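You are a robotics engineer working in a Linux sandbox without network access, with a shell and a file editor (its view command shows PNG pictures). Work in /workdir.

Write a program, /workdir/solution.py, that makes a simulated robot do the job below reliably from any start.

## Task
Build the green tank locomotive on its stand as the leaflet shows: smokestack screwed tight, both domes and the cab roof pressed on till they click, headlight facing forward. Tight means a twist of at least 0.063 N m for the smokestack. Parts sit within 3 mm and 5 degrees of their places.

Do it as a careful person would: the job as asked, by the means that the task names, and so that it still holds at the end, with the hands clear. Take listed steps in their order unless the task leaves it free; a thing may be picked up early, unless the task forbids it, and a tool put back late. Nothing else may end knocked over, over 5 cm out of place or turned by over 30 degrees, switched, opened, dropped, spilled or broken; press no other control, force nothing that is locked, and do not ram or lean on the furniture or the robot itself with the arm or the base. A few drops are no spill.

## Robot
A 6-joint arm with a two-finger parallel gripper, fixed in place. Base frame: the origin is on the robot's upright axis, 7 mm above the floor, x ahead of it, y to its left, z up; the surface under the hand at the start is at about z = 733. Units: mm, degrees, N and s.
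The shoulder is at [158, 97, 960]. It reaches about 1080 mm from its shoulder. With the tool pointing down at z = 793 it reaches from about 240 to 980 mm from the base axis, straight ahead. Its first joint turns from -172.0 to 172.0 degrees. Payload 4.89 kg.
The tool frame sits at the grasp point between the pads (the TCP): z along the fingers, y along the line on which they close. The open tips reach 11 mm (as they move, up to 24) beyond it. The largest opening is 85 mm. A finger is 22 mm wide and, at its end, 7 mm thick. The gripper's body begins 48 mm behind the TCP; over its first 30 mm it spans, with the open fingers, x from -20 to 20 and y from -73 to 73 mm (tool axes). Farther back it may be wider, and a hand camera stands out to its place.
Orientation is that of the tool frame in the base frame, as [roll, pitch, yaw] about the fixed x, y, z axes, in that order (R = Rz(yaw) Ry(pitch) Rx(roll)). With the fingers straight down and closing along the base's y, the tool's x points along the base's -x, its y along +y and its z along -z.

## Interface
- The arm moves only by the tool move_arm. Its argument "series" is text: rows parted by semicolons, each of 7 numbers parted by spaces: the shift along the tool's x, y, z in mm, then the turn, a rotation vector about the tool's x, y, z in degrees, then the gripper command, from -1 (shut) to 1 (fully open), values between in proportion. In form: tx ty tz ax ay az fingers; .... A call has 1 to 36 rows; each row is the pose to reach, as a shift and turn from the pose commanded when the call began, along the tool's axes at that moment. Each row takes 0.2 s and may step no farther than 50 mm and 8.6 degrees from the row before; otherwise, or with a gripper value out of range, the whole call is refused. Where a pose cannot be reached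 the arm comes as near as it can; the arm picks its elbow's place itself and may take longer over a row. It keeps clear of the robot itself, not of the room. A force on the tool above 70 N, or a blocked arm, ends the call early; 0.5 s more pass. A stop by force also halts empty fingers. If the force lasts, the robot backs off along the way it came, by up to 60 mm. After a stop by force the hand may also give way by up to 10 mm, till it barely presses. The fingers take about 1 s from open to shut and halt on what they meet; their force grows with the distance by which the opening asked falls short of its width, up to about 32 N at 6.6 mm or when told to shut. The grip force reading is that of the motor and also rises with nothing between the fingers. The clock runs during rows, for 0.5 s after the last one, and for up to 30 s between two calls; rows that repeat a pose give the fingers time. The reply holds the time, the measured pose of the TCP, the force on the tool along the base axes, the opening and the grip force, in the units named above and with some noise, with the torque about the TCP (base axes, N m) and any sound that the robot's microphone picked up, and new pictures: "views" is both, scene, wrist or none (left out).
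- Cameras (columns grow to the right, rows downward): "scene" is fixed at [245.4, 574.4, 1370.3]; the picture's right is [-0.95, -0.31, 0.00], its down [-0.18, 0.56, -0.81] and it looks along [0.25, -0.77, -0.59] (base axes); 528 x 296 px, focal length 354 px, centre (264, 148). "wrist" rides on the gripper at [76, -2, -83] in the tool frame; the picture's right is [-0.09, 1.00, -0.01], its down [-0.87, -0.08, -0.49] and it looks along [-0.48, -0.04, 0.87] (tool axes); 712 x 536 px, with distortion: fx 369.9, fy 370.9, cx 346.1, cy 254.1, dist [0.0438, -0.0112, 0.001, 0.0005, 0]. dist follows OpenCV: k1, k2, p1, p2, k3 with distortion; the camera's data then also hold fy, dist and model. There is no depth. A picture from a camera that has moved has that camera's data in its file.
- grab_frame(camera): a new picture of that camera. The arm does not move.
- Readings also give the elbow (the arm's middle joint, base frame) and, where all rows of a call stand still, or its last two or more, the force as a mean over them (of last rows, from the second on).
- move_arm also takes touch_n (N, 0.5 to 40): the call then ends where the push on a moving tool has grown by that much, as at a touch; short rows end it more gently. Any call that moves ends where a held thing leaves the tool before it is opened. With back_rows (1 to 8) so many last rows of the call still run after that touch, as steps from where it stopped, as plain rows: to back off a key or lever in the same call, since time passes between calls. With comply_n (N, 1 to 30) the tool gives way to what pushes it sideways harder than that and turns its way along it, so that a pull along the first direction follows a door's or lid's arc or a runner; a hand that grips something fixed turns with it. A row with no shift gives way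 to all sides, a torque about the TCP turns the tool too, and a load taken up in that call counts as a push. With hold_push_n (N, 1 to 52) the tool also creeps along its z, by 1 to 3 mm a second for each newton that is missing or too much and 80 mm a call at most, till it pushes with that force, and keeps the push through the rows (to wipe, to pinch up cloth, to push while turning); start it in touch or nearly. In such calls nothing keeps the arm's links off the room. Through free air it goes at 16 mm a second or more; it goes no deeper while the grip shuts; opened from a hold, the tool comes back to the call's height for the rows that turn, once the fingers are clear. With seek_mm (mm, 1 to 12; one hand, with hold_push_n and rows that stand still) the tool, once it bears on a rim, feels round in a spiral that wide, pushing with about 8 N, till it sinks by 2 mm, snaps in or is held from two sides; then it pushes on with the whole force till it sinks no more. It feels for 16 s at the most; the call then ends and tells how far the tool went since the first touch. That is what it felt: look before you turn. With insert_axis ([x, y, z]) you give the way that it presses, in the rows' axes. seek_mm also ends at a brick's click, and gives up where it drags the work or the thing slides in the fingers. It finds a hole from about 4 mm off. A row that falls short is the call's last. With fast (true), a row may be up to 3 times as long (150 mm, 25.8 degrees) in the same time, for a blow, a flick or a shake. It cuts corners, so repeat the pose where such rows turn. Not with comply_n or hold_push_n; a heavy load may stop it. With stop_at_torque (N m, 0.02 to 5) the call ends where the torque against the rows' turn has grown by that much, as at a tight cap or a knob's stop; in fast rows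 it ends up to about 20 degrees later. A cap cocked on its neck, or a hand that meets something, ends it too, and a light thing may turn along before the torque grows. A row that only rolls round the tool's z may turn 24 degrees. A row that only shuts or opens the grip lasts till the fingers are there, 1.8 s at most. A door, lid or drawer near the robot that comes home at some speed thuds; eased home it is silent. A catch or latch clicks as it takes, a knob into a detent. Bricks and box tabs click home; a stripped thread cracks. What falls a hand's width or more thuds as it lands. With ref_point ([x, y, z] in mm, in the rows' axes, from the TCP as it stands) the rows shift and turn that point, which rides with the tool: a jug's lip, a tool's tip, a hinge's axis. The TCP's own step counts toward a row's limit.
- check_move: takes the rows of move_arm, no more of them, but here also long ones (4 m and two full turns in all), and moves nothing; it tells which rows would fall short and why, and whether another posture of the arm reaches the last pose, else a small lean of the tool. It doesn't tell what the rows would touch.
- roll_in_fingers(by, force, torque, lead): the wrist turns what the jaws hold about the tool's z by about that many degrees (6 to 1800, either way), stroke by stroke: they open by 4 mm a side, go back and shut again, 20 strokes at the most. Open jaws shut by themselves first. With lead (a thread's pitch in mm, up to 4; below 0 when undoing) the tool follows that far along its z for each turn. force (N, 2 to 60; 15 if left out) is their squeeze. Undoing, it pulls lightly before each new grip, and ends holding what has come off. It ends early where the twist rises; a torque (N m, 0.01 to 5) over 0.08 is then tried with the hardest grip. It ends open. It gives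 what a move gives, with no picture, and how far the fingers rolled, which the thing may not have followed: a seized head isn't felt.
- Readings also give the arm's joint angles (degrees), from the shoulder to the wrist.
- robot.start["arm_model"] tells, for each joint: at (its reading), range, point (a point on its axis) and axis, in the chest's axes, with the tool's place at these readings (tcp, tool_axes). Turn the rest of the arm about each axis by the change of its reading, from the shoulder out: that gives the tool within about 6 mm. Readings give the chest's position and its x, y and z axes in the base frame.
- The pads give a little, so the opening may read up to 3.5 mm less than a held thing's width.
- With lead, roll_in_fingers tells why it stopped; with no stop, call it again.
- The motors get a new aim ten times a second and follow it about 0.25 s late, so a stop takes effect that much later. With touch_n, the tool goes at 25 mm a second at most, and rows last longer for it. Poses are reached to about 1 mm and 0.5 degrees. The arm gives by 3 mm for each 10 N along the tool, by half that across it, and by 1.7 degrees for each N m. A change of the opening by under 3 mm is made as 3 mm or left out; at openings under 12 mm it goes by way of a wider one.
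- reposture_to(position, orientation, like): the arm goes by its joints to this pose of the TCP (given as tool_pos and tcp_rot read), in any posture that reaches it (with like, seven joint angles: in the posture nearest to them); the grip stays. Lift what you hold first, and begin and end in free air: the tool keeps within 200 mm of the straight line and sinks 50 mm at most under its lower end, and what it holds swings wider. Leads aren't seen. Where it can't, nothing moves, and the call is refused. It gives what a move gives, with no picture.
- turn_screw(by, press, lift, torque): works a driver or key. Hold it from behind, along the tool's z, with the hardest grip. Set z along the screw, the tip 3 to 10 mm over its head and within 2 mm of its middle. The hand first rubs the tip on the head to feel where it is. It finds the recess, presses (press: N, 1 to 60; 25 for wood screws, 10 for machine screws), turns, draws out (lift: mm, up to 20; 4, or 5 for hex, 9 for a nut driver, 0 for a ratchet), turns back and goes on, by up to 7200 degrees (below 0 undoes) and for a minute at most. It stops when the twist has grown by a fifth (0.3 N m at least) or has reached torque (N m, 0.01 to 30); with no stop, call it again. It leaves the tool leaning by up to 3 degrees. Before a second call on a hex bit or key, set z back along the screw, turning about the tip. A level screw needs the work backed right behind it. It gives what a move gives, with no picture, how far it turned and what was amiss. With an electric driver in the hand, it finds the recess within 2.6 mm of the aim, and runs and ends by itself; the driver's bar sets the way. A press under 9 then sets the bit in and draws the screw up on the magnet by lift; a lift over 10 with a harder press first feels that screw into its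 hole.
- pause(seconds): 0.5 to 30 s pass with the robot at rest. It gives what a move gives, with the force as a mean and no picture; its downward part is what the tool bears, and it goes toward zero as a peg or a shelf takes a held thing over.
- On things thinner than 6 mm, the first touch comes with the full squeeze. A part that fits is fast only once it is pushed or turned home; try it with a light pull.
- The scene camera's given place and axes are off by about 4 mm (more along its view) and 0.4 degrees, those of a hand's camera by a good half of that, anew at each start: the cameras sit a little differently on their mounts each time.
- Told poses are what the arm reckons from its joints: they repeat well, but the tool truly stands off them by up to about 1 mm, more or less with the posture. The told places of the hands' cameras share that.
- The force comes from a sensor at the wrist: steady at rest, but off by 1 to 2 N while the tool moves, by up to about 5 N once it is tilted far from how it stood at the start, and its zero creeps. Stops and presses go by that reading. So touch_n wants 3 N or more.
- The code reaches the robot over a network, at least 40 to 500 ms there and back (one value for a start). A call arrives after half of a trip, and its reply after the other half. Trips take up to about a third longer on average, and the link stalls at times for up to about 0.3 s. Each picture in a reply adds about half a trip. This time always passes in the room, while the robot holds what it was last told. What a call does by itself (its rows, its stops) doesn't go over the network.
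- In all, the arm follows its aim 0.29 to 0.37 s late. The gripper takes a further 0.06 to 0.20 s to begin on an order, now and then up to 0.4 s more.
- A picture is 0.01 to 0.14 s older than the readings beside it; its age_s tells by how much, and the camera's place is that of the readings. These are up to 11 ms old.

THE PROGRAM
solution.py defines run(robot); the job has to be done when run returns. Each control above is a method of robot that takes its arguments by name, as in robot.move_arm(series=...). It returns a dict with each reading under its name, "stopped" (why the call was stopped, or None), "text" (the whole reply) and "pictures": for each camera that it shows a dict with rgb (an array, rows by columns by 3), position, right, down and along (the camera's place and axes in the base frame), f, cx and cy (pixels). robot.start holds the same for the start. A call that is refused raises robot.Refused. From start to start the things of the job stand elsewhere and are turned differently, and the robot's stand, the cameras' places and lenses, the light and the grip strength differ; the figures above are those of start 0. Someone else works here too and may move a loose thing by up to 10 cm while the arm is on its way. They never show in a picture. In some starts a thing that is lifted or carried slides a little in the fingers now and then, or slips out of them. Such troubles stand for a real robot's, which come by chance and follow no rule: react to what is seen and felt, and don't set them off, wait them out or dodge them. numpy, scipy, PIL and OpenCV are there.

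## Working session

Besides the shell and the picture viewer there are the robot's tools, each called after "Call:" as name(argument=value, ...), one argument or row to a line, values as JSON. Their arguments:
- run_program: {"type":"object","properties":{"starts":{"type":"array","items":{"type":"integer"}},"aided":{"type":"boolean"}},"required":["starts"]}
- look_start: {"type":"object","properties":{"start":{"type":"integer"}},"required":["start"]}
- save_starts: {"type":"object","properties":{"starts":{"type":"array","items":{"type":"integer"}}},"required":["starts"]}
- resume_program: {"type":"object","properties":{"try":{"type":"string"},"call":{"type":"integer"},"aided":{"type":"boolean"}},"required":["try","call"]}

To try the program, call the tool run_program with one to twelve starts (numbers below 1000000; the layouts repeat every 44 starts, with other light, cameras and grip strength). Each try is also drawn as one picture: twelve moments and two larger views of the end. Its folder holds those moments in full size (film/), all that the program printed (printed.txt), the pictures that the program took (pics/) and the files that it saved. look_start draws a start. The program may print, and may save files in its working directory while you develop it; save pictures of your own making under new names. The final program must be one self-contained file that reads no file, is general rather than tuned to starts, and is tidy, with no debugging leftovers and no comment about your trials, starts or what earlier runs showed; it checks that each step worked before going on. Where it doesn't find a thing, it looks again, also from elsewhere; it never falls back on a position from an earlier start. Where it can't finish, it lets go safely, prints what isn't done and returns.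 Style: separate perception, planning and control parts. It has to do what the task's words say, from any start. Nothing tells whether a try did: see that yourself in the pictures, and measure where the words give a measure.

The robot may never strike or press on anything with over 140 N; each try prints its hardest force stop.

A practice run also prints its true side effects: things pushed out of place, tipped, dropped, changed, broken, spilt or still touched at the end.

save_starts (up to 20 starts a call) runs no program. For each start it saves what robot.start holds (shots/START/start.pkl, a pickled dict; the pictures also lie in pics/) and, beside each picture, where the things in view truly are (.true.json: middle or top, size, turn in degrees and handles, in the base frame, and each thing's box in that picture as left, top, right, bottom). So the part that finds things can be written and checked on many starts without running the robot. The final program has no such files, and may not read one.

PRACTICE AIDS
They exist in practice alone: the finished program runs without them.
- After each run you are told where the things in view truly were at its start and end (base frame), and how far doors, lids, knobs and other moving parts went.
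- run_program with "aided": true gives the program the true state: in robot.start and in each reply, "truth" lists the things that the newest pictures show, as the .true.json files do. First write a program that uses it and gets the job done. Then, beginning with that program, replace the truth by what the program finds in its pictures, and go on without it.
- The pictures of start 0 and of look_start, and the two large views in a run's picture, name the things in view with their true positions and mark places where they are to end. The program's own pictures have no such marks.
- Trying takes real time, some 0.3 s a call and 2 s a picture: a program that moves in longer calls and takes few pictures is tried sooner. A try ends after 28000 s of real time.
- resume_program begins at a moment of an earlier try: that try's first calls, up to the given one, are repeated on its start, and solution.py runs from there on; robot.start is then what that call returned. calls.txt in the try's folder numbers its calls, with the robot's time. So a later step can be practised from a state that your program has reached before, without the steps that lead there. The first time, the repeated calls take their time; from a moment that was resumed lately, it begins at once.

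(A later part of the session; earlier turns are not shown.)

View /workdir/runs/022_start8/film.png

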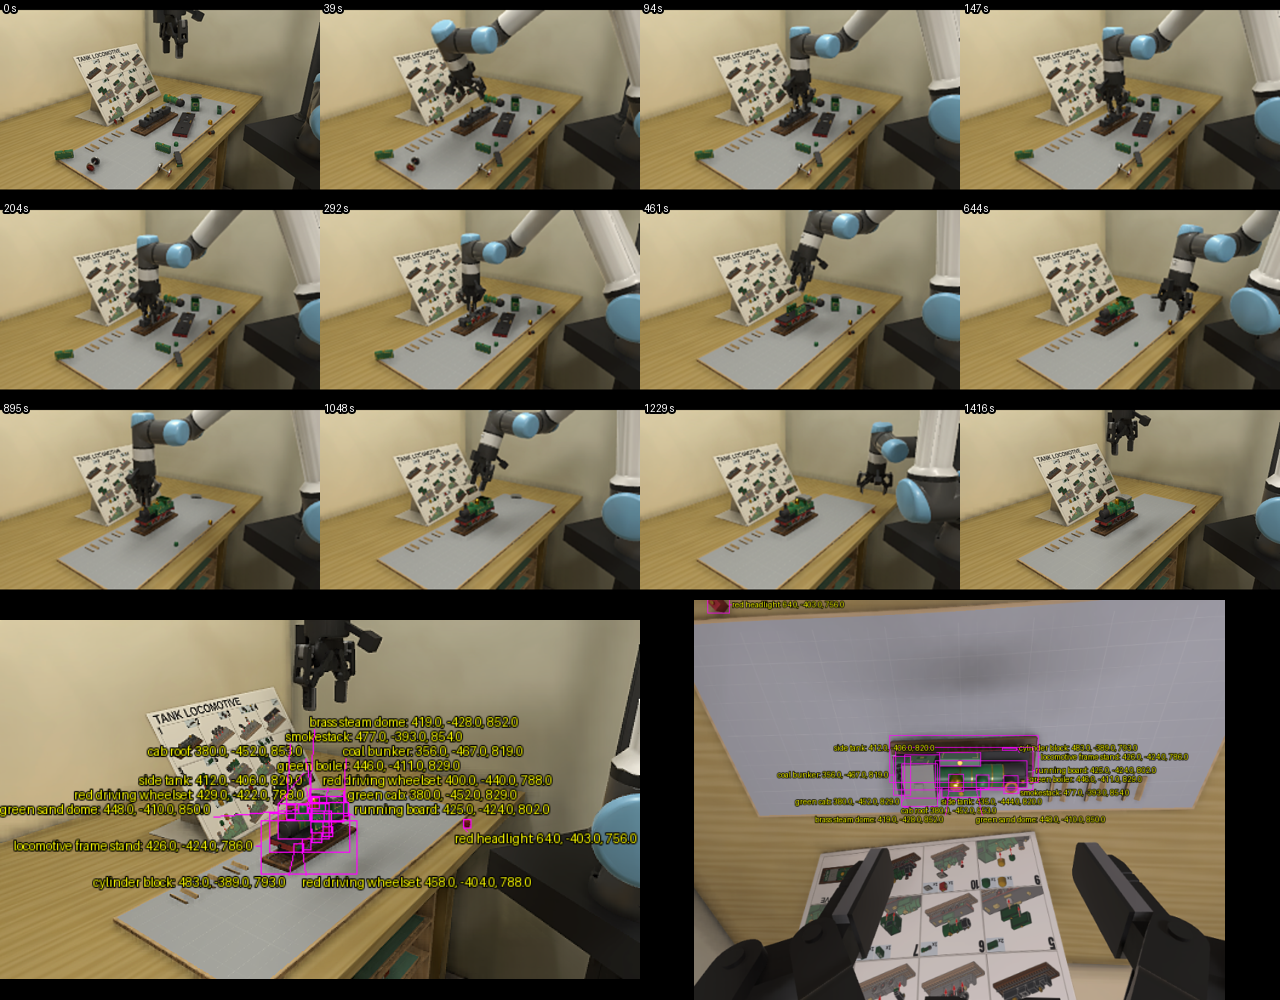

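```bash
cd /workdir && wc -l src/*.py && cat src/80_job.py
```

```text
    13 src/00_head.py
   225 src/10_geometry.py
   227 src/20_kit.py
    33 src/25_hand.py
   253 src/30_perception.py
   265 src/35_site.py
   259 src/40_parts.py
   144 src/45_tracking.py
    76 src/50_kinematics.py
   268 src/55_planning.py
   145 src/70_control.py
   415 src/80_job.py
  2323 total
# ======================================================================================
# Control: the job, step by step
# ======================================================================================

HOVER = 42.0            # mm between the hand and a part when it takes its last look
SQUEEZE = 8.0           # mm by which the fingers are told to close on a part
PLACING_LEAN = 25.0     # degrees that the hand may lean when it puts a part on the model
TIGHT = 0.095           # N m, well above the 0.063 that the smokestack needs
THREAD_LEAD = 0.8       # mm for each turn
HARDEST_PRESS = 54.0    # N
CLICK = "snap", "click"
EASILY_KNOCKED = TANK, BUNKER, HEADLIGHT
ATTEMPTS, FASTENINGS, REPAIRS = 10, 3, 8


class Job:
    """Builds the locomotive, checking each step and starting it anew where it didn't work."""

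    def __init__(self, robot):
        self.robot = robot
        self.planner = Planner(robot.start)
        self.arm = Arm(robot, self.planner.kinematics)
        self.correction = np.eye(4)
        self.site = self.bearing = None
        self.load = None        # what the hand holds, in the tool's frame
        self.trail = None       # where the part in question was last known to be
        self.fastened = set()

    # ---------------------------------------------------------------- moving and looking

    def view(self):
        return View(self.arm.reading, correction=self.correction)

    def go(self, tools, look=True):
        """Move to the first of some poses that a free way leads to, and tell which."""
        arm = self.arm
        for tool in itertools.islice(tools, 8):
            for way in itertools.islice(self.planner.routes(arm.aim, tool, max(arm.width, arm.opening), self.load), 3):
                if arm.can_follow(way):
                    arm.follow(way, 1.0 if self.load is None else 0.6, look)
                    return tool
        raise Setback("the arm has no free way")

    def look_at(self, point, distance, swerve=0.0, slant=5.0, margin=150.0):
        self.arm.opening = FULL_OPENING
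        self.go(self.planner.viewpoints(point, distance, self.bearing + swerve, slant, margin))
        return self.view()

    def survey(self, board, rows=(95, -75), swerve=0.0):
        """Views of the whole board and its surroundings."""
        return [self.look_at(carry(board, (x * (-1) ** k, y, 0)), 310, swerve)
                for k, y in enumerate(rows) for x in (330, 110, -110, -330)]

    def explore(self):
        """Find the board, the stand and the leaflet, calibrate the hand's camera, and list the parts."""
        views = [View(self.robot.start, camera) for camera in ("scene", "wrist")]
        for attempt in range(4):
            try:
                return self.measure_site(views, swerve=(0, 20, -20, 40)[attempt])
            except Setback as setback:
                log('SETBACK explore', setback)  #DEV
                self.back_off()
                self.planner.site, self.planner.floor = None, NOMINAL_SURFACE + 70
                views += self.look_round(attempt)
        raise Setback("the stand was not found")

    def look_round(self, attempt):
        """Views from high up in other directions."""
        high = pose(self.arm.tool[:3, :3], (*self.robot.start["tool_pos"][:2], NOMINAL_SURFACE + 380))
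        views = []
        for angle in (-60, 0, 60):
            with contextlib.suppress(Setback):
                self.go([pose(turn(Z, angle + 20 * attempt) @ DOWN, high[:3, 3])])
                views.append(self.view())
        return views

    def measure_site(self, views, swerve):
        planner, board = self.planner, find_board(views)
        if board is None:
            raise Setback("the board was not found")
        self.bearing = heading(-board[:3, 1])
        survey = self.survey(board, swerve=swerve)
        views += survey
        board, scale = fit_board(board, survey)
        stand, leaflet = find_stand(board, scale, survey), find_leaflet(board, scale, survey)
        if stand is None or leaflet is None:
            raise Setback("the stand or the leaflet was not found")
        planner.site, planner.floor = Site(stand, scale, leaflet), stand[2, 3] + TALLEST_PART + 5
        close = [self.look_at(carry(stand, (x, 0, 35)), *look) for x, *look in (
            (0, 170, 90, 43), (50, 140, 0, 48), (0, 200, 0, 0), (-50, 140, 0, 48), (0, 170, -90, 43), (0, 190, 180, 10))]
        stand, scale, correction, support = calibrate(stand, scale, close + survey)
        log('calibrated', scale, correction[:3, 3], support)  #DEV
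        if support < 0.35:
            raise Setback("the stand could not be measured")
        for view in survey:
            view.camera = view.told @ correction
        self.correction, self.site = correction, Site(stand, scale, leaflet)
        planner.site, planner.floor = self.site, self.site.table
        look_over(self.site, survey, self.site.board.centre, (470, 290))
        log('found', [(t.kind.name, round(float(t.merit), 2)) for t in self.site.loose])  #DEV

    # ---------------------------------------------------------------- finding a part

    def candidates(self, kind):
        return sorted((thing for thing in self.site.loose if thing.kind is kind), key=lambda thing: -thing.merit)

    def hunt(self, kind):
        """Look for a part round where it was last, then everywhere."""
        site, trail, self.trail = self.site, self.trail, None
        board = site.board.frame @ shift(y=BOARD_Y * site.scale)
        if trail is not None:
            centre = np.append(trail[:2], board[2, 3])
            look_over(site, [self.look_at(centre, 290, swerve, 12) for swerve in (-50, 50)], centre, (150, 150))
        for rows, swerve, half in (((110, -90), 25, (490, 310)), ((230, 0, -150), -25, (560, 400))):
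            if not self.candidates(kind):
                look_over(site, self.survey(board, rows, swerve), board[:3, 3], half)
        if trail is not None: log('  hunted', [(t.kind.name, round(float(t.merit), 2)) for t in site.loose])  #DEV

    def locate(self, kind, attempt):
        """A part of this kind, measured from close by together with its neighbours."""
        self.hunt(kind)
        choices = self.candidates(kind)
        if not choices:
            raise Setback("it was not found")
        known = choices[attempt // 3 % len(choices)]
        self.trail, twist = known.centre, (0, 25, -25)[attempt % 3]
        views = [self.look_at(known.centre, 160 + 0.6 * known.body.radius, swerve + twist, 26, known.body.radius / 2)
                 for swerve in (65, -65)]
        look_over(self.site, views, known.centre, (known.body.radius + 45,) * 2, known)
        for part in self.candidates(kind):
            if np.linalg.norm(part.centre - known.centre) < 25:
                log(' located', part.merit, self.site.on_board(part.centre)[0], part.frame[2, :3]); shot(views[0], part.body, part.frame, 'locate')  #DEV
                return part
        raise Setback("it no longer lies where it was")

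    # ---------------------------------------------------------------- handling a part

    def take(self, part, plan):
        """Grip a part and lift it, making sure of where it sits in the hand."""
        arm, hold = self.arm, inverse(plan.take.part) @ plan.take.tool
        arm.opening, part.frame = plan.take.opening, plan.take.part
        self.go([plan.take.tool @ shift(z=-HOVER)])
        frame = find_again(self.site, part, self.view())
        if frame is None:
            shot(self.view(), part.body, part.frame, 'GONE')  #DEV
            raise Setback("it no longer lies where it was")
        tool = frame @ hold
        arm.follow([tool @ shift(z=-HOVER)])
        if arm.slide(tool[:3, 3] - arm.aim[:3, 3], touch=6, careful=12) and gap(arm.tool, tool)[0] > 2:
            raise Setback("the fingers met something on their way to it")
        arm.grip(plan.width - SQUEEZE, look=True)
        log('  grip', plan.width, arm.width, arm.reading['finger_force'], arm.force, step_between(tool, arm.tool)[:3])  #DEV
        if not arm.holding or abs(arm.width - plan.width) > 3.5:
            raise Setback("the fingers did not close on it")
        step = step_between(inverse(hold), inverse(arm.tool) @ frame, part.body.centre) * (1, 0, 1, 0, 1, 0)
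        load = Thing(part.body, nudged(inverse(hold), step, carry(inverse(hold), part.body.centre)), part.kind)
        load.frame, support = find_in_hand(load, self.view(), (0.5, 0.4, 0.3, 0.7, 1, 1.5))
        if support < 0.35:
            raise Setback("it does not sit in the fingers as planned")
        self.load = load
        self.site.remove(part)
        arm.slide(TALLEST_PART * Z, touch=15)
        self.check_load()

    def check_load(self):
        if not self.arm.holding:
            raise Setback("it slipped out of the fingers")

    def hover(self, goal, height):
        """Carry the load to above a goal and see how it sits in the hand there."""
        self.go([shift(z=height) @ goal @ inverse(self.load.frame)])
        self.check_load()
        view = self.view()
        self.load.frame, support = find_in_hand(self.load, view, (0.15, 0.15, 0.15, 0.3, 0.3, 0.3))
        return view, support

    def let_go(self, opening):
        self.arm.grip(opening)
        self.trail = self.load = None
        self.arm.slide(-HOVER * self.arm.aim[:3, 2], touch=15)

    def set_down(self, stance):
        """Put the load down on the board."""
        arm, load = self.arm, self.load
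        self.hover(stance.part, TALLEST_PART)
        tool = stance.part @ inverse(load.frame)
        arm.follow([shift(z=TALLEST_PART) @ tool], pace=0.5)
        arm.sink(tool[2, 3] - 8, touch=4, careful=20)
        log('  set down', arm.tool[2, 3] - tool[2, 3])  #DEV
        self.check_load()
        self.site.loose.append(Thing(load.body, stance.part, load.kind, slack=1.5, merit=1.0))
        if arm.tool[2, 3] > tool[2, 3] + 10:
            raise Setback("something lies where it was to be put down")
        self.let_go(stance.opening)

    def insert(self, seat, stance):
        """Lower the load onto its seat until it bears there."""
        arm, site, catches = self.arm, self.site, []
        for _ in range(3):
            view, support = self.hover(stance.part, seat.depth + 8)
            goal = find_host(site, seat, self.load, view) @ inverse(site.host(seat).frame) @ stance.part
            tool = shift(z=seat.proud) @ goal @ inverse(self.load.frame)
            if support < 0.35 or self.planner.hand_gaps(tool, stance.opening, site.model).min() < -0.5:
                raise Setback("it has shifted in the fingers")
            arm.follow([shift(z=seat.depth + 5) @ tool], pace=0.5)
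            if self.lower(tool, catches):
                site.put(seat)
                return self.let_go(stance.opening)
            arm.slide(Z * (tool[2, 3] + seat.depth + 10 - arm.aim[2, 3]), touch=25)
        raise Setback("it would not go on")

    def lower(self, tool, catches):
        """Go down to a pose by touch, trying a little aside wherever the load catches. Tells whether it got there."""
        arm, home = self.arm, tool[:3, 3]
        arm.sounds.clear()
        arm.sink(home[2] - 4, touch=4)
        for _ in range(7):
            catch = arm.tool[:3, 3] - home
            log('  lowered', catch @ self.site.stand.frame[:3, :3], arm.force, arm.sounds[-1])  #DEV
            self.check_load()
            if catch[2] < 1.6 or arm.heard(*CLICK):
                return True
            catches.append(catch)
            arm.hop(home + likeliest_spot(catches))
            if not arm.sink(home[2] + catch[2] - 2.2, touch=3.5) or arm.tool[2, 3] < home[2] + catch[2] - 1:
                arm.sink(home[2] - 4, touch=4)
        arm.sink(home[2] - 4, touch=8)
        log('  pushed', (arm.tool[:3, 3] - home) @ self.site.stand.frame[:3, :3], arm.force, arm.sounds[-1])  #DEV
        return arm.tool[2, 3] < home[2] + 2.5 or arm.heard(*CLICK)

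    # ---------------------------------------------------------------- fastening

    def press(self, part):
        """Press on a part with the shut fingertips until it clicks."""
        arm, top = self.arm, carry(part.frame, Z * part.body.high[2])
        if arm.heard(*CLICK):
            return
        arm.grip(0)
        self.go(self.planner.above(top + Z * (tip_reach(0) + 8), 0, arm.tool), look=False)
        if arm.slide(-13 * Z, touch=4, careful=13):
            for _ in range(10):
                missing = HARDEST_PRESS - arm.force[2]
                if missing < 2 or arm.heard(*CLICK):
                    break
                arm.slide(-Z * np.clip(missing / 3, 1.2, 4), touch=30, careful=4)
            log('  pressed', arm.force, arm.heard('snap'), arm.tool[2, 3] - top[2] - tip_reach(0))  #DEV
        arm.send([shift(z=z) @ arm.aim for z in (5, 10, 15, 20, 30, 40, 50, 50)])
        if not arm.heard(*CLICK):
            raise Setback("it was not heard to click")

    def screw(self, part):
        """Spin a part down its thread with a light grip, until it withstands a slow, firm twist."""
        arm, width = self.arm, 2 * part.body.high[1]
        point = carry(part.frame, Z * (0.35 * part.body.high[2] + tip_reach(width)))
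        arm.opening = width + 12
        tool = shift(z=-30) @ self.go(self.planner.above(point + 30 * Z, arm.opening, arm.tool))
        tool[:2, 3] = fit_built(self.site, part, [self.view()])[0][:2, 3]
        arm.follow([shift(z=20) @ tool])
        if arm.sink(tool[2, 3], touch=6, careful=0):
            raise Setback("the fingers met something on their way to it")
        for degrees in (720, *[360] * 5):
            arm.roll(degrees, force=9, torque=0.075, lead=THREAD_LEAD)
            log('  rolled', arm.reading['stopped'], arm.reading['fingers rolled'], arm.tool[:3, 3] - tool[:3, 3], arm.sounds[-1])  #DEV
            tight = arm.twist(width - SQUEEZE, TIGHT) and not arm.heard("crack")
            if tight or arm.heard("crack"):
                break
        arm.slide(HOVER * Z, touch=15)
        if not tight:
            raise Setback("it did not come tight")

    def fasten(self, seat):
        part = self.site.built[seat]
        (self.screw if seat.fastening == "thread" else self.press)(part)
        part.frame = self.site.place(seat)
        self.fastened.add(seat)

    # ---------------------------------------------------------------- checking

    def close_views(self, part):
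        return [self.look_at(part.centre, 150 + 0.5 * part.body.radius, swerve, 30, part.body.radius / 2)
                for swerve in (-100, 0, 100)]

    def review(self, seats):
        """Measure the model's place anew and check some of its parts, and all that are easily knocked off."""
        site = self.site
        views = [self.look_at(carry(site.stand.frame, 55 * Z), 190, swerve, 33) for swerve in (58, -58)]
        site.move_model(find_model(site, views))
        hosts = [seat.host for seat in site.built]
        for seat, part in list(site.built.items()):
            if (seat.kind not in hosts and (seat in seats or seat.kind in EASILY_KNOCKED)
                    and seat_support(site, seat, views) < SEATED):
                reassess(site, seat, self.close_views(part))
                if seat not in site.built:
                    self.trail = part.centre

    # ---------------------------------------------------------------- the steps

    def put_on(self, seat, attempt):
        """Bring a part to its seat, by way of an open spot if it has to be held differently."""
        arm, planner, site = self.arm, self.planner, self.site
        for _ in range(5):
            part = self.locate(seat.kind, attempt)
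            direct = planner.transfer(part, site.place(seat) @ alike(seat.kind), arm.tool, PLACING_LEAN)
            plan = direct or planner.regrasp(part, arm.tool)
            if plan is None:
                raise Setback("the hand cannot get at it")
            log(' plan' if direct else ' regrasp', plan.width, plan.take.cost, plan.leave.cost, plan.take.opening, plan.leave.opening, (inverse(plan.take.part) @ plan.take.tool)[:3, 2:].T.ravel())  #DEV
            self.take(part, plan)
            if direct:
                return self.insert(seat, plan.leave)
            self.set_down(plan.leave)
        raise Setback("it could not be turned the right way up")

    def undo_after(self, seat):
        """Take off the parts of later steps, unless one is fastened, so that the leaflet's order is kept."""
        later = [other for other in reversed(self.site.built) if other.step > seat.step]
        for other in later if self.fastened.isdisjoint(later) else ():
            part = self.site.built[other]
            plan = self.planner.regrasp(part, self.arm.tool)
            if plan is None:
                return
            log(' undo', other.name)  #DEV
            self.take(part, plan)
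            self.set_down(plan.leave)

    def back_off(self):
        """After a setback: get clear of the work, with nothing in the hand."""
        arm = self.arm
        arm.rest(3)
        if self.load is not None and not arm.holding:
            self.trail, self.load = carry(arm.tool, self.load.centre), None
        if self.load is None and arm.holding:
            arm.grip(arm.width + 8)
        if self.planner.room(arm.tool, arm.width, self.load).min() < 15:
            arm.slide(HOVER * (-arm.tool[:3, 2] if self.load is None else Z), touch=30)
        if self.load is not None:
            stance = self.planner.way_out(self.load, arm.width, arm.tool)
            if stance is None:
                raise Setback("there is no room to put it down")
            self.set_down(stance)

    def recover(self, seat):
        """After a setback: see how things stand. A part that was lost over its seat may have dropped into it."""
        site = self.site
        carried = self.load is not None and self.load.kind is seat.kind
        self.back_off()
        self.review([seat])
        if (carried and seat not in site.built and self.trail is not None
                and np.linalg.norm((self.trail - site.place(seat)[:3, 3])[:2]) < 25):
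            site.put(seat)
            reassess(site, seat, self.close_views(site.built[seat]), felt=False)

    def build(self, seat):
        """One part of the leaflet's steps, from finding it to fastening it."""
        site, reason, fastenings = self.site, None, 0
        for attempt in range(ATTEMPTS):
            log(seat.name, attempt, 'call', self.robot.n, self.arm.reading['time_s'])  #DEV
            try:
                if reason:
                    self.recover(seat)
                if seat not in site.built:
                    self.fastened.discard(seat)
                    self.undo_after(seat)
                    self.put_on(seat, attempt)
                    self.review([seat])
                if seat in site.built and seat.fastening and seat not in self.fastened and fastenings < FASTENINGS:
                    fastenings += 1
                    self.fasten(seat)
                    self.review([seat])
                if seat in site.built:
                    return
                raise Setback("it was not seen in its place")
            except Setback as setback:
                log('SETBACK', setback)  #DEV
                reason = setback
        raise Setback(f"the {seat.name} could not be put on: {reason}")

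    def assemble(self):
        """Always see to the first part that isn't in its place, and look the whole model over at the end."""
        for _ in range(len(LEAFLET) + REPAIRS):
            self.build(self.missing[0])
            if not self.missing:
                self.review([seat for seat in LEAFLET if seat.host])
            if not self.missing:
                return

    @property
    def missing(self):
        return [seat for seat in LEAFLET if self.site is None or seat not in self.site.built]

    def withdraw(self):
        for _ in range(3):
            with contextlib.suppress(Setback):
                self.back_off()
                if self.site:
                    self.look_at(carry(self.site.stand.frame, (0, 40, 60)), 330, 0, 15)
                return

    def run(self):
        faults = []
        try:
            self.explore()
            self.assemble()
        except Setback as setback:
            faults.append(str(setback))
        self.withdraw()
        faults += [f"the {seat.name} is not fastened" for seat in LEAFLET
                   if seat.fastening and seat not in self.fastened and seat not in self.missing]
        if self.missing:
            faults.append("still to be put on: " + ", ".join(seat.name for seat in self.missing))
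        print("Not done: " + "; ".join(faults) + "." if faults else "The locomotive is built.")


def run(robot):
    Job(robot).run()
```

```bash
cd /workdir && cat src/70_control.py src/50_kinematics.py
```

```text
# ======================================================================================
# Control: moving the arm and the fingers
# ======================================================================================

class Setback(Exception):
    """A step did not work out; the job takes a new look and tries again."""


class Arm:
    """Turns poses into rows for the robot and keeps its newest readings."""

    ROW_MM, ROW_DEGREES, ROWS = 42.0, 7.6, 36

    def __init__(self, robot, kinematics):
        self.robot, self.kinematics = robot, kinematics
        self.opening = FULL_OPENING
        self.reading = robot.start
        self.aim = self.tool    # the commanded pose, round which the tool's own scatters a little
        self.sounds = []

    @property
    def tool(self):
        return tool_pose(self.reading)

    @property
    def width(self):
        return self.reading["width"]

    @property
    def force(self):
        return np.array(self.reading["ft_force"])

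    @property
    def holding(self):
        """Whether something keeps the fingers from closing as far as they were told."""
        return self.width > self.opening + 2.5

    def heard(self, *words):
        return any(word in sound for sound in self.sounds for word in words)

    def series(self, targets):
        back, rows, previous = inverse(self.aim), [], np.zeros(3)
        grip = float(np.clip(2 * self.opening / FULL_OPENING - 1, -1, 1))
        for step in back @ np.array(targets):
            short = turn_vector(step[:3, :3])
            previous = min((short, short - 360 * unit(short)), key=lambda v: np.linalg.norm(v - previous))
            rows.append(" ".join(f"{v:.3f}" for v in (*step[:3, 3], *previous, grip)))
        return ";".join(rows)

    def call(self, control, **arguments):
        try:
            self.reading = control(**arguments)
        except self.robot.Refused as refusal:
            raise Setback(f"the robot refused a move ({refusal})") from refusal
        self.sounds.append(str(self.reading.get("heard", "")))
        return self.reading

    def send(self, targets, look=False, **options):
        """Move through some poses, a row for each. Tells why the move was stopped, if it was."""
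        reply = self.call(self.robot.move_arm, series=self.series(targets), views="wrist" if look else "none", **options)
        self.aim = self.tool if reply["stopped"] or "out of reach" in reply["text"] else targets[-1]
        return reply["stopped"] or ""

    def leg(self, a, b, pace=1.0, settle=True):
        """Rows from a to b, slowing down at the end if the tool is to come to rest there."""
        fine = [self.kinematics.between(a, b, share) for share in np.linspace(0, 1, 9)]
        steps = np.array([gap(p, q) for p, q in zip(fine, fine[1:])]).max(axis=0) * 8
        rows = max(steps[0] / self.ROW_MM, steps[1] / self.ROW_DEGREES) / pace
        weights = np.ones(max(1, math.ceil(rows)))
        if settle and rows * pace > 0.3:
            weights = np.append(np.ones(max(1, math.ceil(rows - 0.5))), [0.4, 0.1])
        return [self.kinematics.between(a, b, s) for s in np.cumsum(weights) / weights.sum()]

    def rows(self, waypoints, pace=1.0):
        stops = [self.aim, *waypoints]
        return [row for a, b in zip(stops, stops[1:]) for row in self.leg(a, b, pace)]

    def can_follow(self, waypoints):
        """Ask the robot whether it would reach every pose on the way."""
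        rows = self.rows(waypoints)
        rows = rows[::-1][::math.ceil(len(rows) / self.ROWS)][::-1]
        try:
            return "short" not in self.robot.check_move(series=self.series(rows))["text"]
        except self.robot.Refused:
            return False

    def follow(self, waypoints, pace=1.0, look=False):
        """Move through free air; a stop or a pose out of reach is a setback."""
        rows = self.rows(waypoints, pace) + [waypoints[-1]]
        while rows:
            count = len(rows) if len(rows) <= self.ROWS else min(self.ROWS - 1, len(rows) - 5)
            batch, rows = rows[:count], rows[count:]
            stopped = self.send(batch + batch[-1:] * bool(rows), look and not rows)
            distance, angle = gap(self.tool, batch[-1])
            trust = 0.2 if distance < 1.3 and angle < 0.7 else 1.0
            self.aim = nudged(self.aim, trust * step_between(self.aim, self.tool), self.aim[:3, 3])
            if stopped or distance > 8 or angle > 2.5:
                raise Setback(f"the arm fell short of its aim ({stopped})")
            if rows:
                rows = self.leg(self.aim, rows[0], settle=False) + rows[1:]

    def rest(self, look=False):
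        self.send([self.aim] * 3, look)

    def grip(self, opening, look=False):
        self.opening = opening
        self.rest(look)

    def slide(self, travel, touch, careful=0.0, look=False):
        """Move straight, the last careful mm slowly, until the push has grown by touch N. Tells whether it did."""
        start, length, way = self.aim, float(np.linalg.norm(travel)), unit(travel)
        brisk = max(length - careful, 0)
        marks = np.linspace(0, brisk, min(math.ceil(brisk / 4.5), self.ROWS // 2) + 1)[1:]
        slow = min(math.ceil((length - brisk) / 1.2), self.ROWS - 1 - len(marks))
        marks = [*marks, *np.linspace(brisk, length, slow + 1)[1:], length]
        stopped = self.send([shift(*way * mark) @ start for mark in marks], look, touch_n=touch)
        if "row's line" in stopped:
            self.aim = shift(*way * ((self.tool - start)[:3, 3] @ way)) @ start
        return bool(stopped)

    def sink(self, height, touch, careful=60.0):
        """Go straight down toward a height until the push has grown by touch N."""
        return self.slide(Z * (height - self.aim[2, 3]), touch, careful)

    def hop(self, point):
        """Lift a little and move across to just above a point."""
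        over = pose(self.aim[:3, :3], point + 3 * Z)
        self.send([shift(z=3) @ self.aim] * 2 + [over] * 2)

    def roll(self, degrees, force, torque, lead):
        """Spin what stands between the fingers, until the twist rises to a torque. Tells how far."""
        reply = self.call(self.robot.roll_in_fingers, by=degrees, force=force, torque=torque, lead=lead)
        self.opening, self.aim = self.width, self.tool
        return reply["fingers rolled"]

    def twist(self, width, torque):
        """Grip what stands between the fingers and turn it slowly. Tells whether it withstood a torque."""
        start, opening = self.aim, self.opening
        self.grip(width)
        withstood = self.holding and "torque grew" in self.send(
            [start @ turned(Z, 0.7 * row) for row in range(1, 31)], stop_at_torque=torque)
        log('  twisted', self.width, gap(start, self.tool), self.reading['stopped'], self.reading['ft_torque'])  #DEV
        self.grip(opening)
        self.send([start] * 2)
        return withstood
# ======================================================================================
# Planning: the arm's kinematics
# ======================================================================================

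class Kinematics:
    """Closed-form inverse kinematics for the elbow-up posture, from the robot's arm model."""

    def __init__(self, start):
        model = start["arm_model"]
        point, axis = np.array(model["point"]), np.array(model["axis"])
        side, tcp = axis[1], np.array(model["tcp"])

        def planar(v):
            return float(np.linalg.norm(v - (v @ side) * side))

        self.origin = point[0] + start["chest position"]
        self.upper, self.fore = planar(point[3] - point[1]), planar(point[4] - point[3])
        self.offset = float((point[5] - point[0]) @ side)
        self.fore_offset = float((point[4] - point[0]) @ side)
        self.link = abs(float((tcp - point[5]) @ axis[5]))
        self.hand = float((tcp - point[5]) @ axis[6])
        self.low, self.high = np.array(model["range"]).T

    def wrist_axes(self, position, along):
        """Wrist centre, first joint, the arm plane's normal and the last link's direction."""
        centre = position - self.hand * along
        x, y = (centre - self.origin)[:2]
        first = math.atan2(y, x) - math.asin(min(1.0, self.offset / max(math.hypot(x, y), 1.0)))
        side = np.array([-math.sin(first), math.cos(first), 0.0])
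        link = np.array([-along[2] * side[1], along[2] * side[0],
                         along[0] * side[1] - along[1] * side[0]])
        return centre, first, side, link / max(math.sqrt(link @ link), 1e-9)

    def solve(self, tool):
        """Joint angles and the centres of the wrist's housings; None if out of reach."""
        along = tool[:3, 2]
        centre, first, side, link = self.wrist_axes(tool[:3, 3], along)
        out = np.array([side[1], -side[0], 0.0])
        knuckle = centre - self.link * link
        u, z = (knuckle - self.origin) @ out, knuckle[2] - self.origin[2]
        cosine = (u * u + z * z - self.upper ** 2 - self.fore ** 2) / (2 * self.upper * self.fore)
        if abs(cosine) >= 1:
            return None
        elbow = math.acos(cosine)
        shoulder = math.atan2(u, z) - math.atan2(self.fore * math.sin(elbow),
                                                 self.upper + self.fore * cosine)
        pitch = math.atan2(-link[2], link @ out)
        joints = np.degrees([first, shoulder, 0.0, elbow, shoulder + elbow - pitch,
                             math.acos(along @ side),
                             math.atan2(tool[:3, 1] @ link, -tool[:3, 0] @ link)])
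        forearm_end = knuckle - (self.offset - self.fore_offset) * side
        return joints, np.array([centre, knuckle, forearm_end])

    def roll(self, tool):
        """The last joint's angle at a pose."""
        link = self.wrist_axes(tool[:3, 3], tool[:3, 2])[3]
        return math.degrees(math.atan2(tool[:3, 1] @ link, -tool[:3, 0] @ link))

    def reaches(self, tool, spare=5.0):
        """Whether a pose lies well within the joints' ranges, away from stretch and fold."""
        solution = self.solve(tool)
        if solution is None:
            return False
        joints = solution[0]
        moving = self.high > self.low
        inside = (joints > self.low + spare) & (joints < self.high - spare)
        return bool(inside[moving].all() and 12 < joints[3] < 155 and joints[4] < 208
                    and 25 < joints[5] < 155)

    def between(self, a, b, share):
        """A pose on the straight way from a to b that keeps the last joint within its range."""
        position = a[:3, 3] + share * (b[:3, 3] - a[:3, 3])
        along = unit(a[:3, 2] + share * (b[:3, 2] - a[:3, 2]))
        roll = self.roll(a) + share * (self.roll(b) - self.roll(a))
        x = turn(along, roll) @ -self.wrist_axes(position, along)[3]
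        return pose(np.column_stack([x, np.cross(along, x), along]), position)
```

```bash
cd /workdir && cat src/55_planning.py
```

```text
# ======================================================================================
# Planning: free ways, viewpoints and grasps
# ======================================================================================

HOUSING_RADIUS = 62.0
MOST_LEAN = 62.0
TALLEST_PART = 50.0
WORK_BOXES = np.array([[(-900, -900, -900), (900, 900, 58)], [(-120, -40, 0), (120, 40, 120)]])


def box_distances(boxes, points):
    """Each point's distance from the nearest of some boxes, along the axis that parts them most."""
    return np.maximum(boxes[:, :1] - points, points - boxes[:, 1:]).max(axis=2).min(axis=0)


def box_corners(boxes):
    return np.concatenate([boxes[:, ends, range(3)] for ends in itertools.product((0, 1), repeat=3)])


def likeliest_spot(catches):
    """Where a hole most likely is, from the expected place, given the points at which a part has caught."""
    spots = grid(*[np.linspace(-2.5, 2.5, 21)] * 2, catches[-1][2]).reshape(-1, 3)
    ruled_out = np.exp(-0.5 * (((spots[:, None] - catches) / (0.7, 0.7, 3)) ** 2).sum(axis=2))
    return spots[(np.exp(-0.5 * (spots[:, :2] ** 2).sum(axis=1)) * (1 - 0.9 * ruled_out).prod(axis=1)).argmax()]


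@cache
def holds(kind, scale):
    """All ways to hold a part: the tool's poses in the part's frame, the widths and the costs."""
    options = []
    for grip in kind.grips:
        closing, width = AXES[grip.axis], 2 * grip.half[grip.axis] * scale
        patch = scale * np.array(list(itertools.product(np.linspace(-1, 1, 7), repeat=3))) * grip.half
        leans = [0] if grip.axis == kind.spin else np.add.outer((0, 90, 180, 270), (0, 15, 30, 36, 54, 60, 75)).flat
        for side, lean in itertools.product((closing, -closing)[:1 + (kind.turns == 1 or grip.axis == 2)], leans):
            along = turn(closing, lean) @ (X if grip.axis == 2 else -Z)
            rotation = np.column_stack([np.cross(side, along), side, along])
            across, _, deep = (patch @ rotation).T
            for aside, short in itertools.product((0, 4, -4, 7, -7, 10, -10), (0, 1.5, 3, 5, 7, 9)):
                tip = min(deep.max() + 3.5, 12) - short
                covered = np.mean(ramp(PAD_HALF - abs(across - aside), 0, 2.5) * ramp(tip - deep, 0.3, 2.8))
                if covered > 0.27:
                    centre = scale * np.array(grip.centre) + rotation @ (aside, 0, tip - tip_reach(width))
                    options.append((pose(rotation, centre), width,
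                                    grip.cost + 6 * (1 - covered) + 0.15 * (abs(aside) + short)))
    return [np.array(column) for column in zip(*options)]


@dataclass
class Stance:
    """The hand at a part: the tool's pose, the part's pose and how far the fingers may open."""
    cost: float = np.inf
    tool: np.ndarray = None
    part: np.ndarray = None
    opening: float = None


@dataclass
class Transfer:
    """One hold that suits both the place where a part lies and the place where it is to go."""
    width: float
    take: Stance
    leave: Stance


class Planner:
    """Finds poses and ways for the hand that keep clear of all that is known."""

    def __init__(self, start):
        self.kinematics = Kinematics(start)
        self.mount = inverse(tool_pose(start)) @ camera_pose(start["pictures"]["wrist"])
        self.site = None
        self.floor = NOMINAL_SURFACE + 70

    def gaps(self, boxes, frame, things, mirror=False):
        """The distance from some boxes in a frame to each thing, where that is short, and to the floor."""
        back = inverse(frame)

        def distances(points):
            local = carry(back, points)
            local[:, 1] = abs(local[:, 1]) if mirror else local[:, 1]
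            return box_distances(boxes, local)

        corners = box_corners(boxes)
        corners = carry(frame, np.vstack([corners, corners * (1, -1, 1)]) if mirror else corners)
        gaps = [corners[:, 2].min() - self.floor]
        for thing in things:
            least = max(corners[:, 2].min() - thing.corners[:, 2].max(),
                        distances(thing.centre[None])[0] - thing.body.radius)
            if least < 20:
                least = min(distances(carry(thing.frame, thing.body.wire)).min(),
                            thing.body.distance(carry(inverse(thing.frame), corners)).min())
            gaps.append(least - thing.slack)
        return np.array(gaps)

    def hand_gaps(self, tool, opening, things):
        return self.gaps(hand_boxes(opening), tool, things, mirror=True)

    def arm_fits(self, tool, spare=8.0):
        """Whether the arm reaches a pose, with its wrist above the work and clear of the leaflet."""
        if not self.kinematics.reaches(tool, spare):
            return False
        if self.site is None:
            return True
        housings, leaflet = self.kinematics.solve(tool)[1], self.site.leaflet
        local = self.site.on_board(housings)[0]
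        return bool(box_distances(WORK_BOXES, local).min() > HOUSING_RADIUS + spare
                    and abs(local[:, 0]).max() < BOARD_HALF[0] + 138 - spare
                    and leaflet.body.distance(carry(inverse(leaflet.frame), housings)).min() > HOUSING_RADIUS + 7 + spare)

    def room(self, tool, opening, load=None):
        """The gaps round the hand and its load, a Thing whose frame is given in the tool's."""
        things = self.site.things if self.site else []
        gaps = self.hand_gaps(tool, opening, things)
        return gaps if load is None else np.minimum(gaps, self.gaps(load.body.bounds, tool @ load.frame, things))

    def clearance(self, tool, opening):
        return self.room(tool, opening).min() if self.arm_fits(tool) else -np.inf

    def sees(self, tool, point, margin=6.0):
        """Whether the hand's camera has a free line of sight to within a margin of a point."""
        things = [self.site.leaflet, *self.site.model] if self.site else []
        return in_sight(carry(tool, self.mount[:3, 3]), point[None], placed(things), margin)[0]

    def routes(self, start, end, opening, load=None):
        """Lists of waypoints from start to end, the shortest first.

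        Away from their ends they pass above any loose part, wherever it may have been put.
        """
        ends = [(tool, self.room(tool, opening, load) - 1) for tool in (start, end)]
        overhead = self.site.board.frame[2, 3] + TALLEST_PART - self.floor if self.site else 0
        cramped = not self.arm_fits(start)

        def free(a, b):
            distance, roll = gap(a, b)[0], abs(self.kinematics.roll(a) - self.kinematics.roll(b))
            count = math.ceil(max(distance / 15, roll / 8, angle_between(a[:3, 2], b[:3, 2]) / 4, 1))
            for share in np.arange(1, count + 1) / count:
                tool = self.kinematics.between(a, b, share)
                room = self.room(tool, opening, load)
                ways = [(np.linalg.norm(tool[:2, 3] - at[:2, 3]), gaps) for at, gaps in ends]
                if (room.min() < min(12, *(0.7 * gaps.min() + 0.3 * way + min(gaps.min(), 0) for way, gaps in ways))
                        or room[0] < min(overhead, *(gaps[0] + way for way, gaps in ways))
                        or not (self.arm_fits(tool, spare=2) or cramped and gap(tool, start)[0] < 100)):
                    return False
            return True

        if free(start, end):
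            yield [end]
        low, high = sorted((start[2, 3], end[2, 3]))
        front = self.site.board.frame[:3, 1] if self.site else -unit(end[:3, 3] * (1, 1, 0))
        heights = [low + rise for rise in (40, 90) if low + rise < high - 20] + [high + rise for rise in (0, 35, 80, 140)]
        for aside, height in itertools.product((0, 70, -70, 140), heights):
            over = [shift(*(front * aside + Z * max(0, height - tool[2, 3]))) @ tool for tool in (start, end)]
            way = [start, *over, end]
            if all(free(*way[k:k + 2]) for k in (1, 0, 2)):
                yield [b for a, b in zip(way, way[1:]) if max(gap(a, b)) > 0.01]

    def viewpoint(self, target, distance, bearing, slant):
        """The tool's pose for a look at target along a bearing, slanted from straight down."""
        ray = self.mount[:3, :3] @ unit((0, -0.22, 1))
        rotation = turn(Z, bearing) @ DOWN @ turn(Y, math.degrees(math.atan2(-ray[0], ray[2])) - slant)
        return pose(rotation, target - rotation @ (ray * distance + self.mount[:3, 3]))

    def viewpoints(self, target, distance, bearing, slant, margin):
        """Free poses that see to within a margin of the target: for that look, else for ones like it."""
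        changes = itertools.product((0, 20, 45, 80, -30), (0, 25, -25, 60, -60, 100, -100, 180), (0, 15, -15, 30))
        for farther, swerve, lean in sorted(changes, key=lambda c: abs(c[0]) + abs(c[1]) + 2 * abs(c[2])):
            tool = self.viewpoint(target, distance + farther, bearing + swerve, slant + lean)
            if self.clearance(tool, FULL_OPENING) > 10 and self.sees(tool, target, margin):
                yield tool

    def stance(self, body, frames, hold, width, things, roll, most_lean, limit):
        """The best way, under a cost limit, to have the hand at a part that may lie in several frames."""
        tools = frames @ hold
        leans = np.degrees(np.arccos(np.clip(-tools[:, 2, 2], -1, 1)))
        options = sorted((0.08 * leans[k] + 0.006 * abs(self.kinematics.roll(tools[k]) - roll), k)
                         for k in np.flatnonzero(leans <= most_lean))
        best = Stance(limit)
        softness = np.array([1.0] + [1.0 + 2 * thing.slack for thing in things])
        for cost, k in options:
            if cost >= best.cost:
                break
            tool = tools[k]
            if not (self.arm_fits(tool) and self.arm_fits(shift(z=50) @ tool) and self.arm_fits(tool @ shift(z=-45))):
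                continue
            shut = self.hand_gaps(tool, width, things)
            if shut.min() < 0.7:
                continue
            cost += 0 if self.sees(tool, carry(frames[k], body.centre)) else 2
            for margin, price in ((16, 0), (8, 0.8)):
                gaps = np.minimum(shut, self.hand_gaps(tool, width + margin, things))
                total = cost + price + 4 * np.exp(-np.maximum(gaps, 0) / softness).sum()
                if (gaps.min() > 0.7 and total < best.cost
                        and self.hand_gaps(tool, width + margin, [Thing(body, frames[k])])[1] > 1):
                    best = Stance(total, tool, frames[k], width + margin)
        return best if best.tool is not None else None

    def transfer(self, part, goals, tool, most_lean=MOST_LEAN):
        """The best hold for bringing a part to one of several frames; None if no hold suits both."""
        frames = part.frame @ alike(part.kind)
        options, widths, costs = holds(part.kind, self.site.scale)
        leans = [np.degrees(np.arccos(np.clip(-(side[:, 2, :3] @ options[:, :3, 2].T).min(axis=0), -1, 1)))
                 for side in (frames, goals)]
        bounds = np.where((leans[0] <= MOST_LEAN) & (leans[1] <= most_lean), costs + 0.08 * sum(leans), np.inf)
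        things = [thing for thing in self.site.things if thing is not part]
        best, least = None, 40.0
        for tried, k in enumerate(np.argsort(bounds)):
            if bounds[k] >= least or tried > (400 if best is None else 40):
                break
            take = self.stance(part.body, frames, options[k], widths[k], things, self.kinematics.roll(tool),
                               MOST_LEAN, least - costs[k] - 0.08 * leans[1][k])
            leave = take and self.stance(part.body, goals, options[k], widths[k], things,
                                         self.kinematics.roll(take.tool), most_lean, least - costs[k] - take.cost)
            if leave:
                best, least = Transfer(widths[k], take, leave), costs[k] + take.cost + leave.cost
        return best

    def free_spots(self, part):
        """A few points in the most open stretches of the board."""
        site = self.site
        spots = grid(np.arange(-330, 331, 15), np.arange(-45, 170, 15), 0).reshape(-1, 3)
        spots = carry(site.board.frame, spots * site.scale)
        crowd = np.vstack([carry(thing.frame, thing.body.wire) for thing in site.things if thing is not part])
        room = cKDTree(crowd[:, :2]).query(spots[:, :2])[0] - part.body.radius
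        reach = np.linalg.norm((spots - self.kinematics.origin)[:, :2], axis=1)
        worth = np.minimum(room, 60) - 0.03 * np.linalg.norm(spots - part.centre, axis=1) - 0.06 * abs(reach - 540)
        for _ in range(6):
            spot = spots[worth.argmax()]
            worth[np.linalg.norm(spots - spot, axis=1) < 60] = -np.inf
            yield spot

    def can_right(self, body, frame):
        """Whether the hand has room to come, leaning, from the top of a part that lies on its side."""
        tool = pose(turn(Z, heading(frame[:3, 2])) @ DOWN @ turn(Y, 57), carry(frame, body.centre))
        return self.clearance(tool @ shift(z=-45), 40) > 3

    def places(self, part, ups):
        return np.array([shift(*spot) @ turned(Z, angle) @ resting(part.body, up)
                         for spot in self.free_spots(part) for angle in range(0, 360, 30) for up in ups])

    def regrasp(self, part, tool):
        """A transfer to an open spot: upright if that can be done, else so that it can be righted there."""
        plan = self.transfer(part, self.places(part, [Z]), tool)
        if plan is None:
            sides = [place @ alike(part.kind)[::max(1, part.kind.turns // 4)]
                     for place in self.places(part, [up for up in part.kind.rests if not up[2]])
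                     if self.can_right(part.body, place)]
            plan = self.transfer(part, np.concatenate(sides), tool) if sides else None
        return plan

    def way_out(self, load, width, tool):
        """A stance for putting down what the hand holds, upright if possible; or None."""
        part = Thing(load.body, tool @ load.frame, load.kind)
        for up in (Z, *load.kind.rests):
            turns = alike(load.kind) if load.kind.spin == 1 or up is not Z else np.eye(4)[None]
            frames = (self.places(part, [up])[:, None] @ turns).reshape(-1, 4, 4)
            stance = self.stance(load.body, shift(z=1) @ frames, inverse(load.frame), width, self.site.things,
                                 self.kinematics.roll(tool), MOST_LEAN, 40)
            if stance:
                return stance
        return None

    def above(self, point, opening, tool):
        """Upright poses of the tool at a point, those with the most room and the least turning first."""
        tools = [pose(turn(Z, angle) @ DOWN, point) for angle in range(0, 360, 15)]
        costs = [0.01 * abs(self.kinematics.roll(option) - self.kinematics.roll(tool))
                 - min(self.clearance(option, opening), 8) for option in tools]
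        return [tools[k] for k in np.argsort(costs) if np.isfinite(costs[k])]
```

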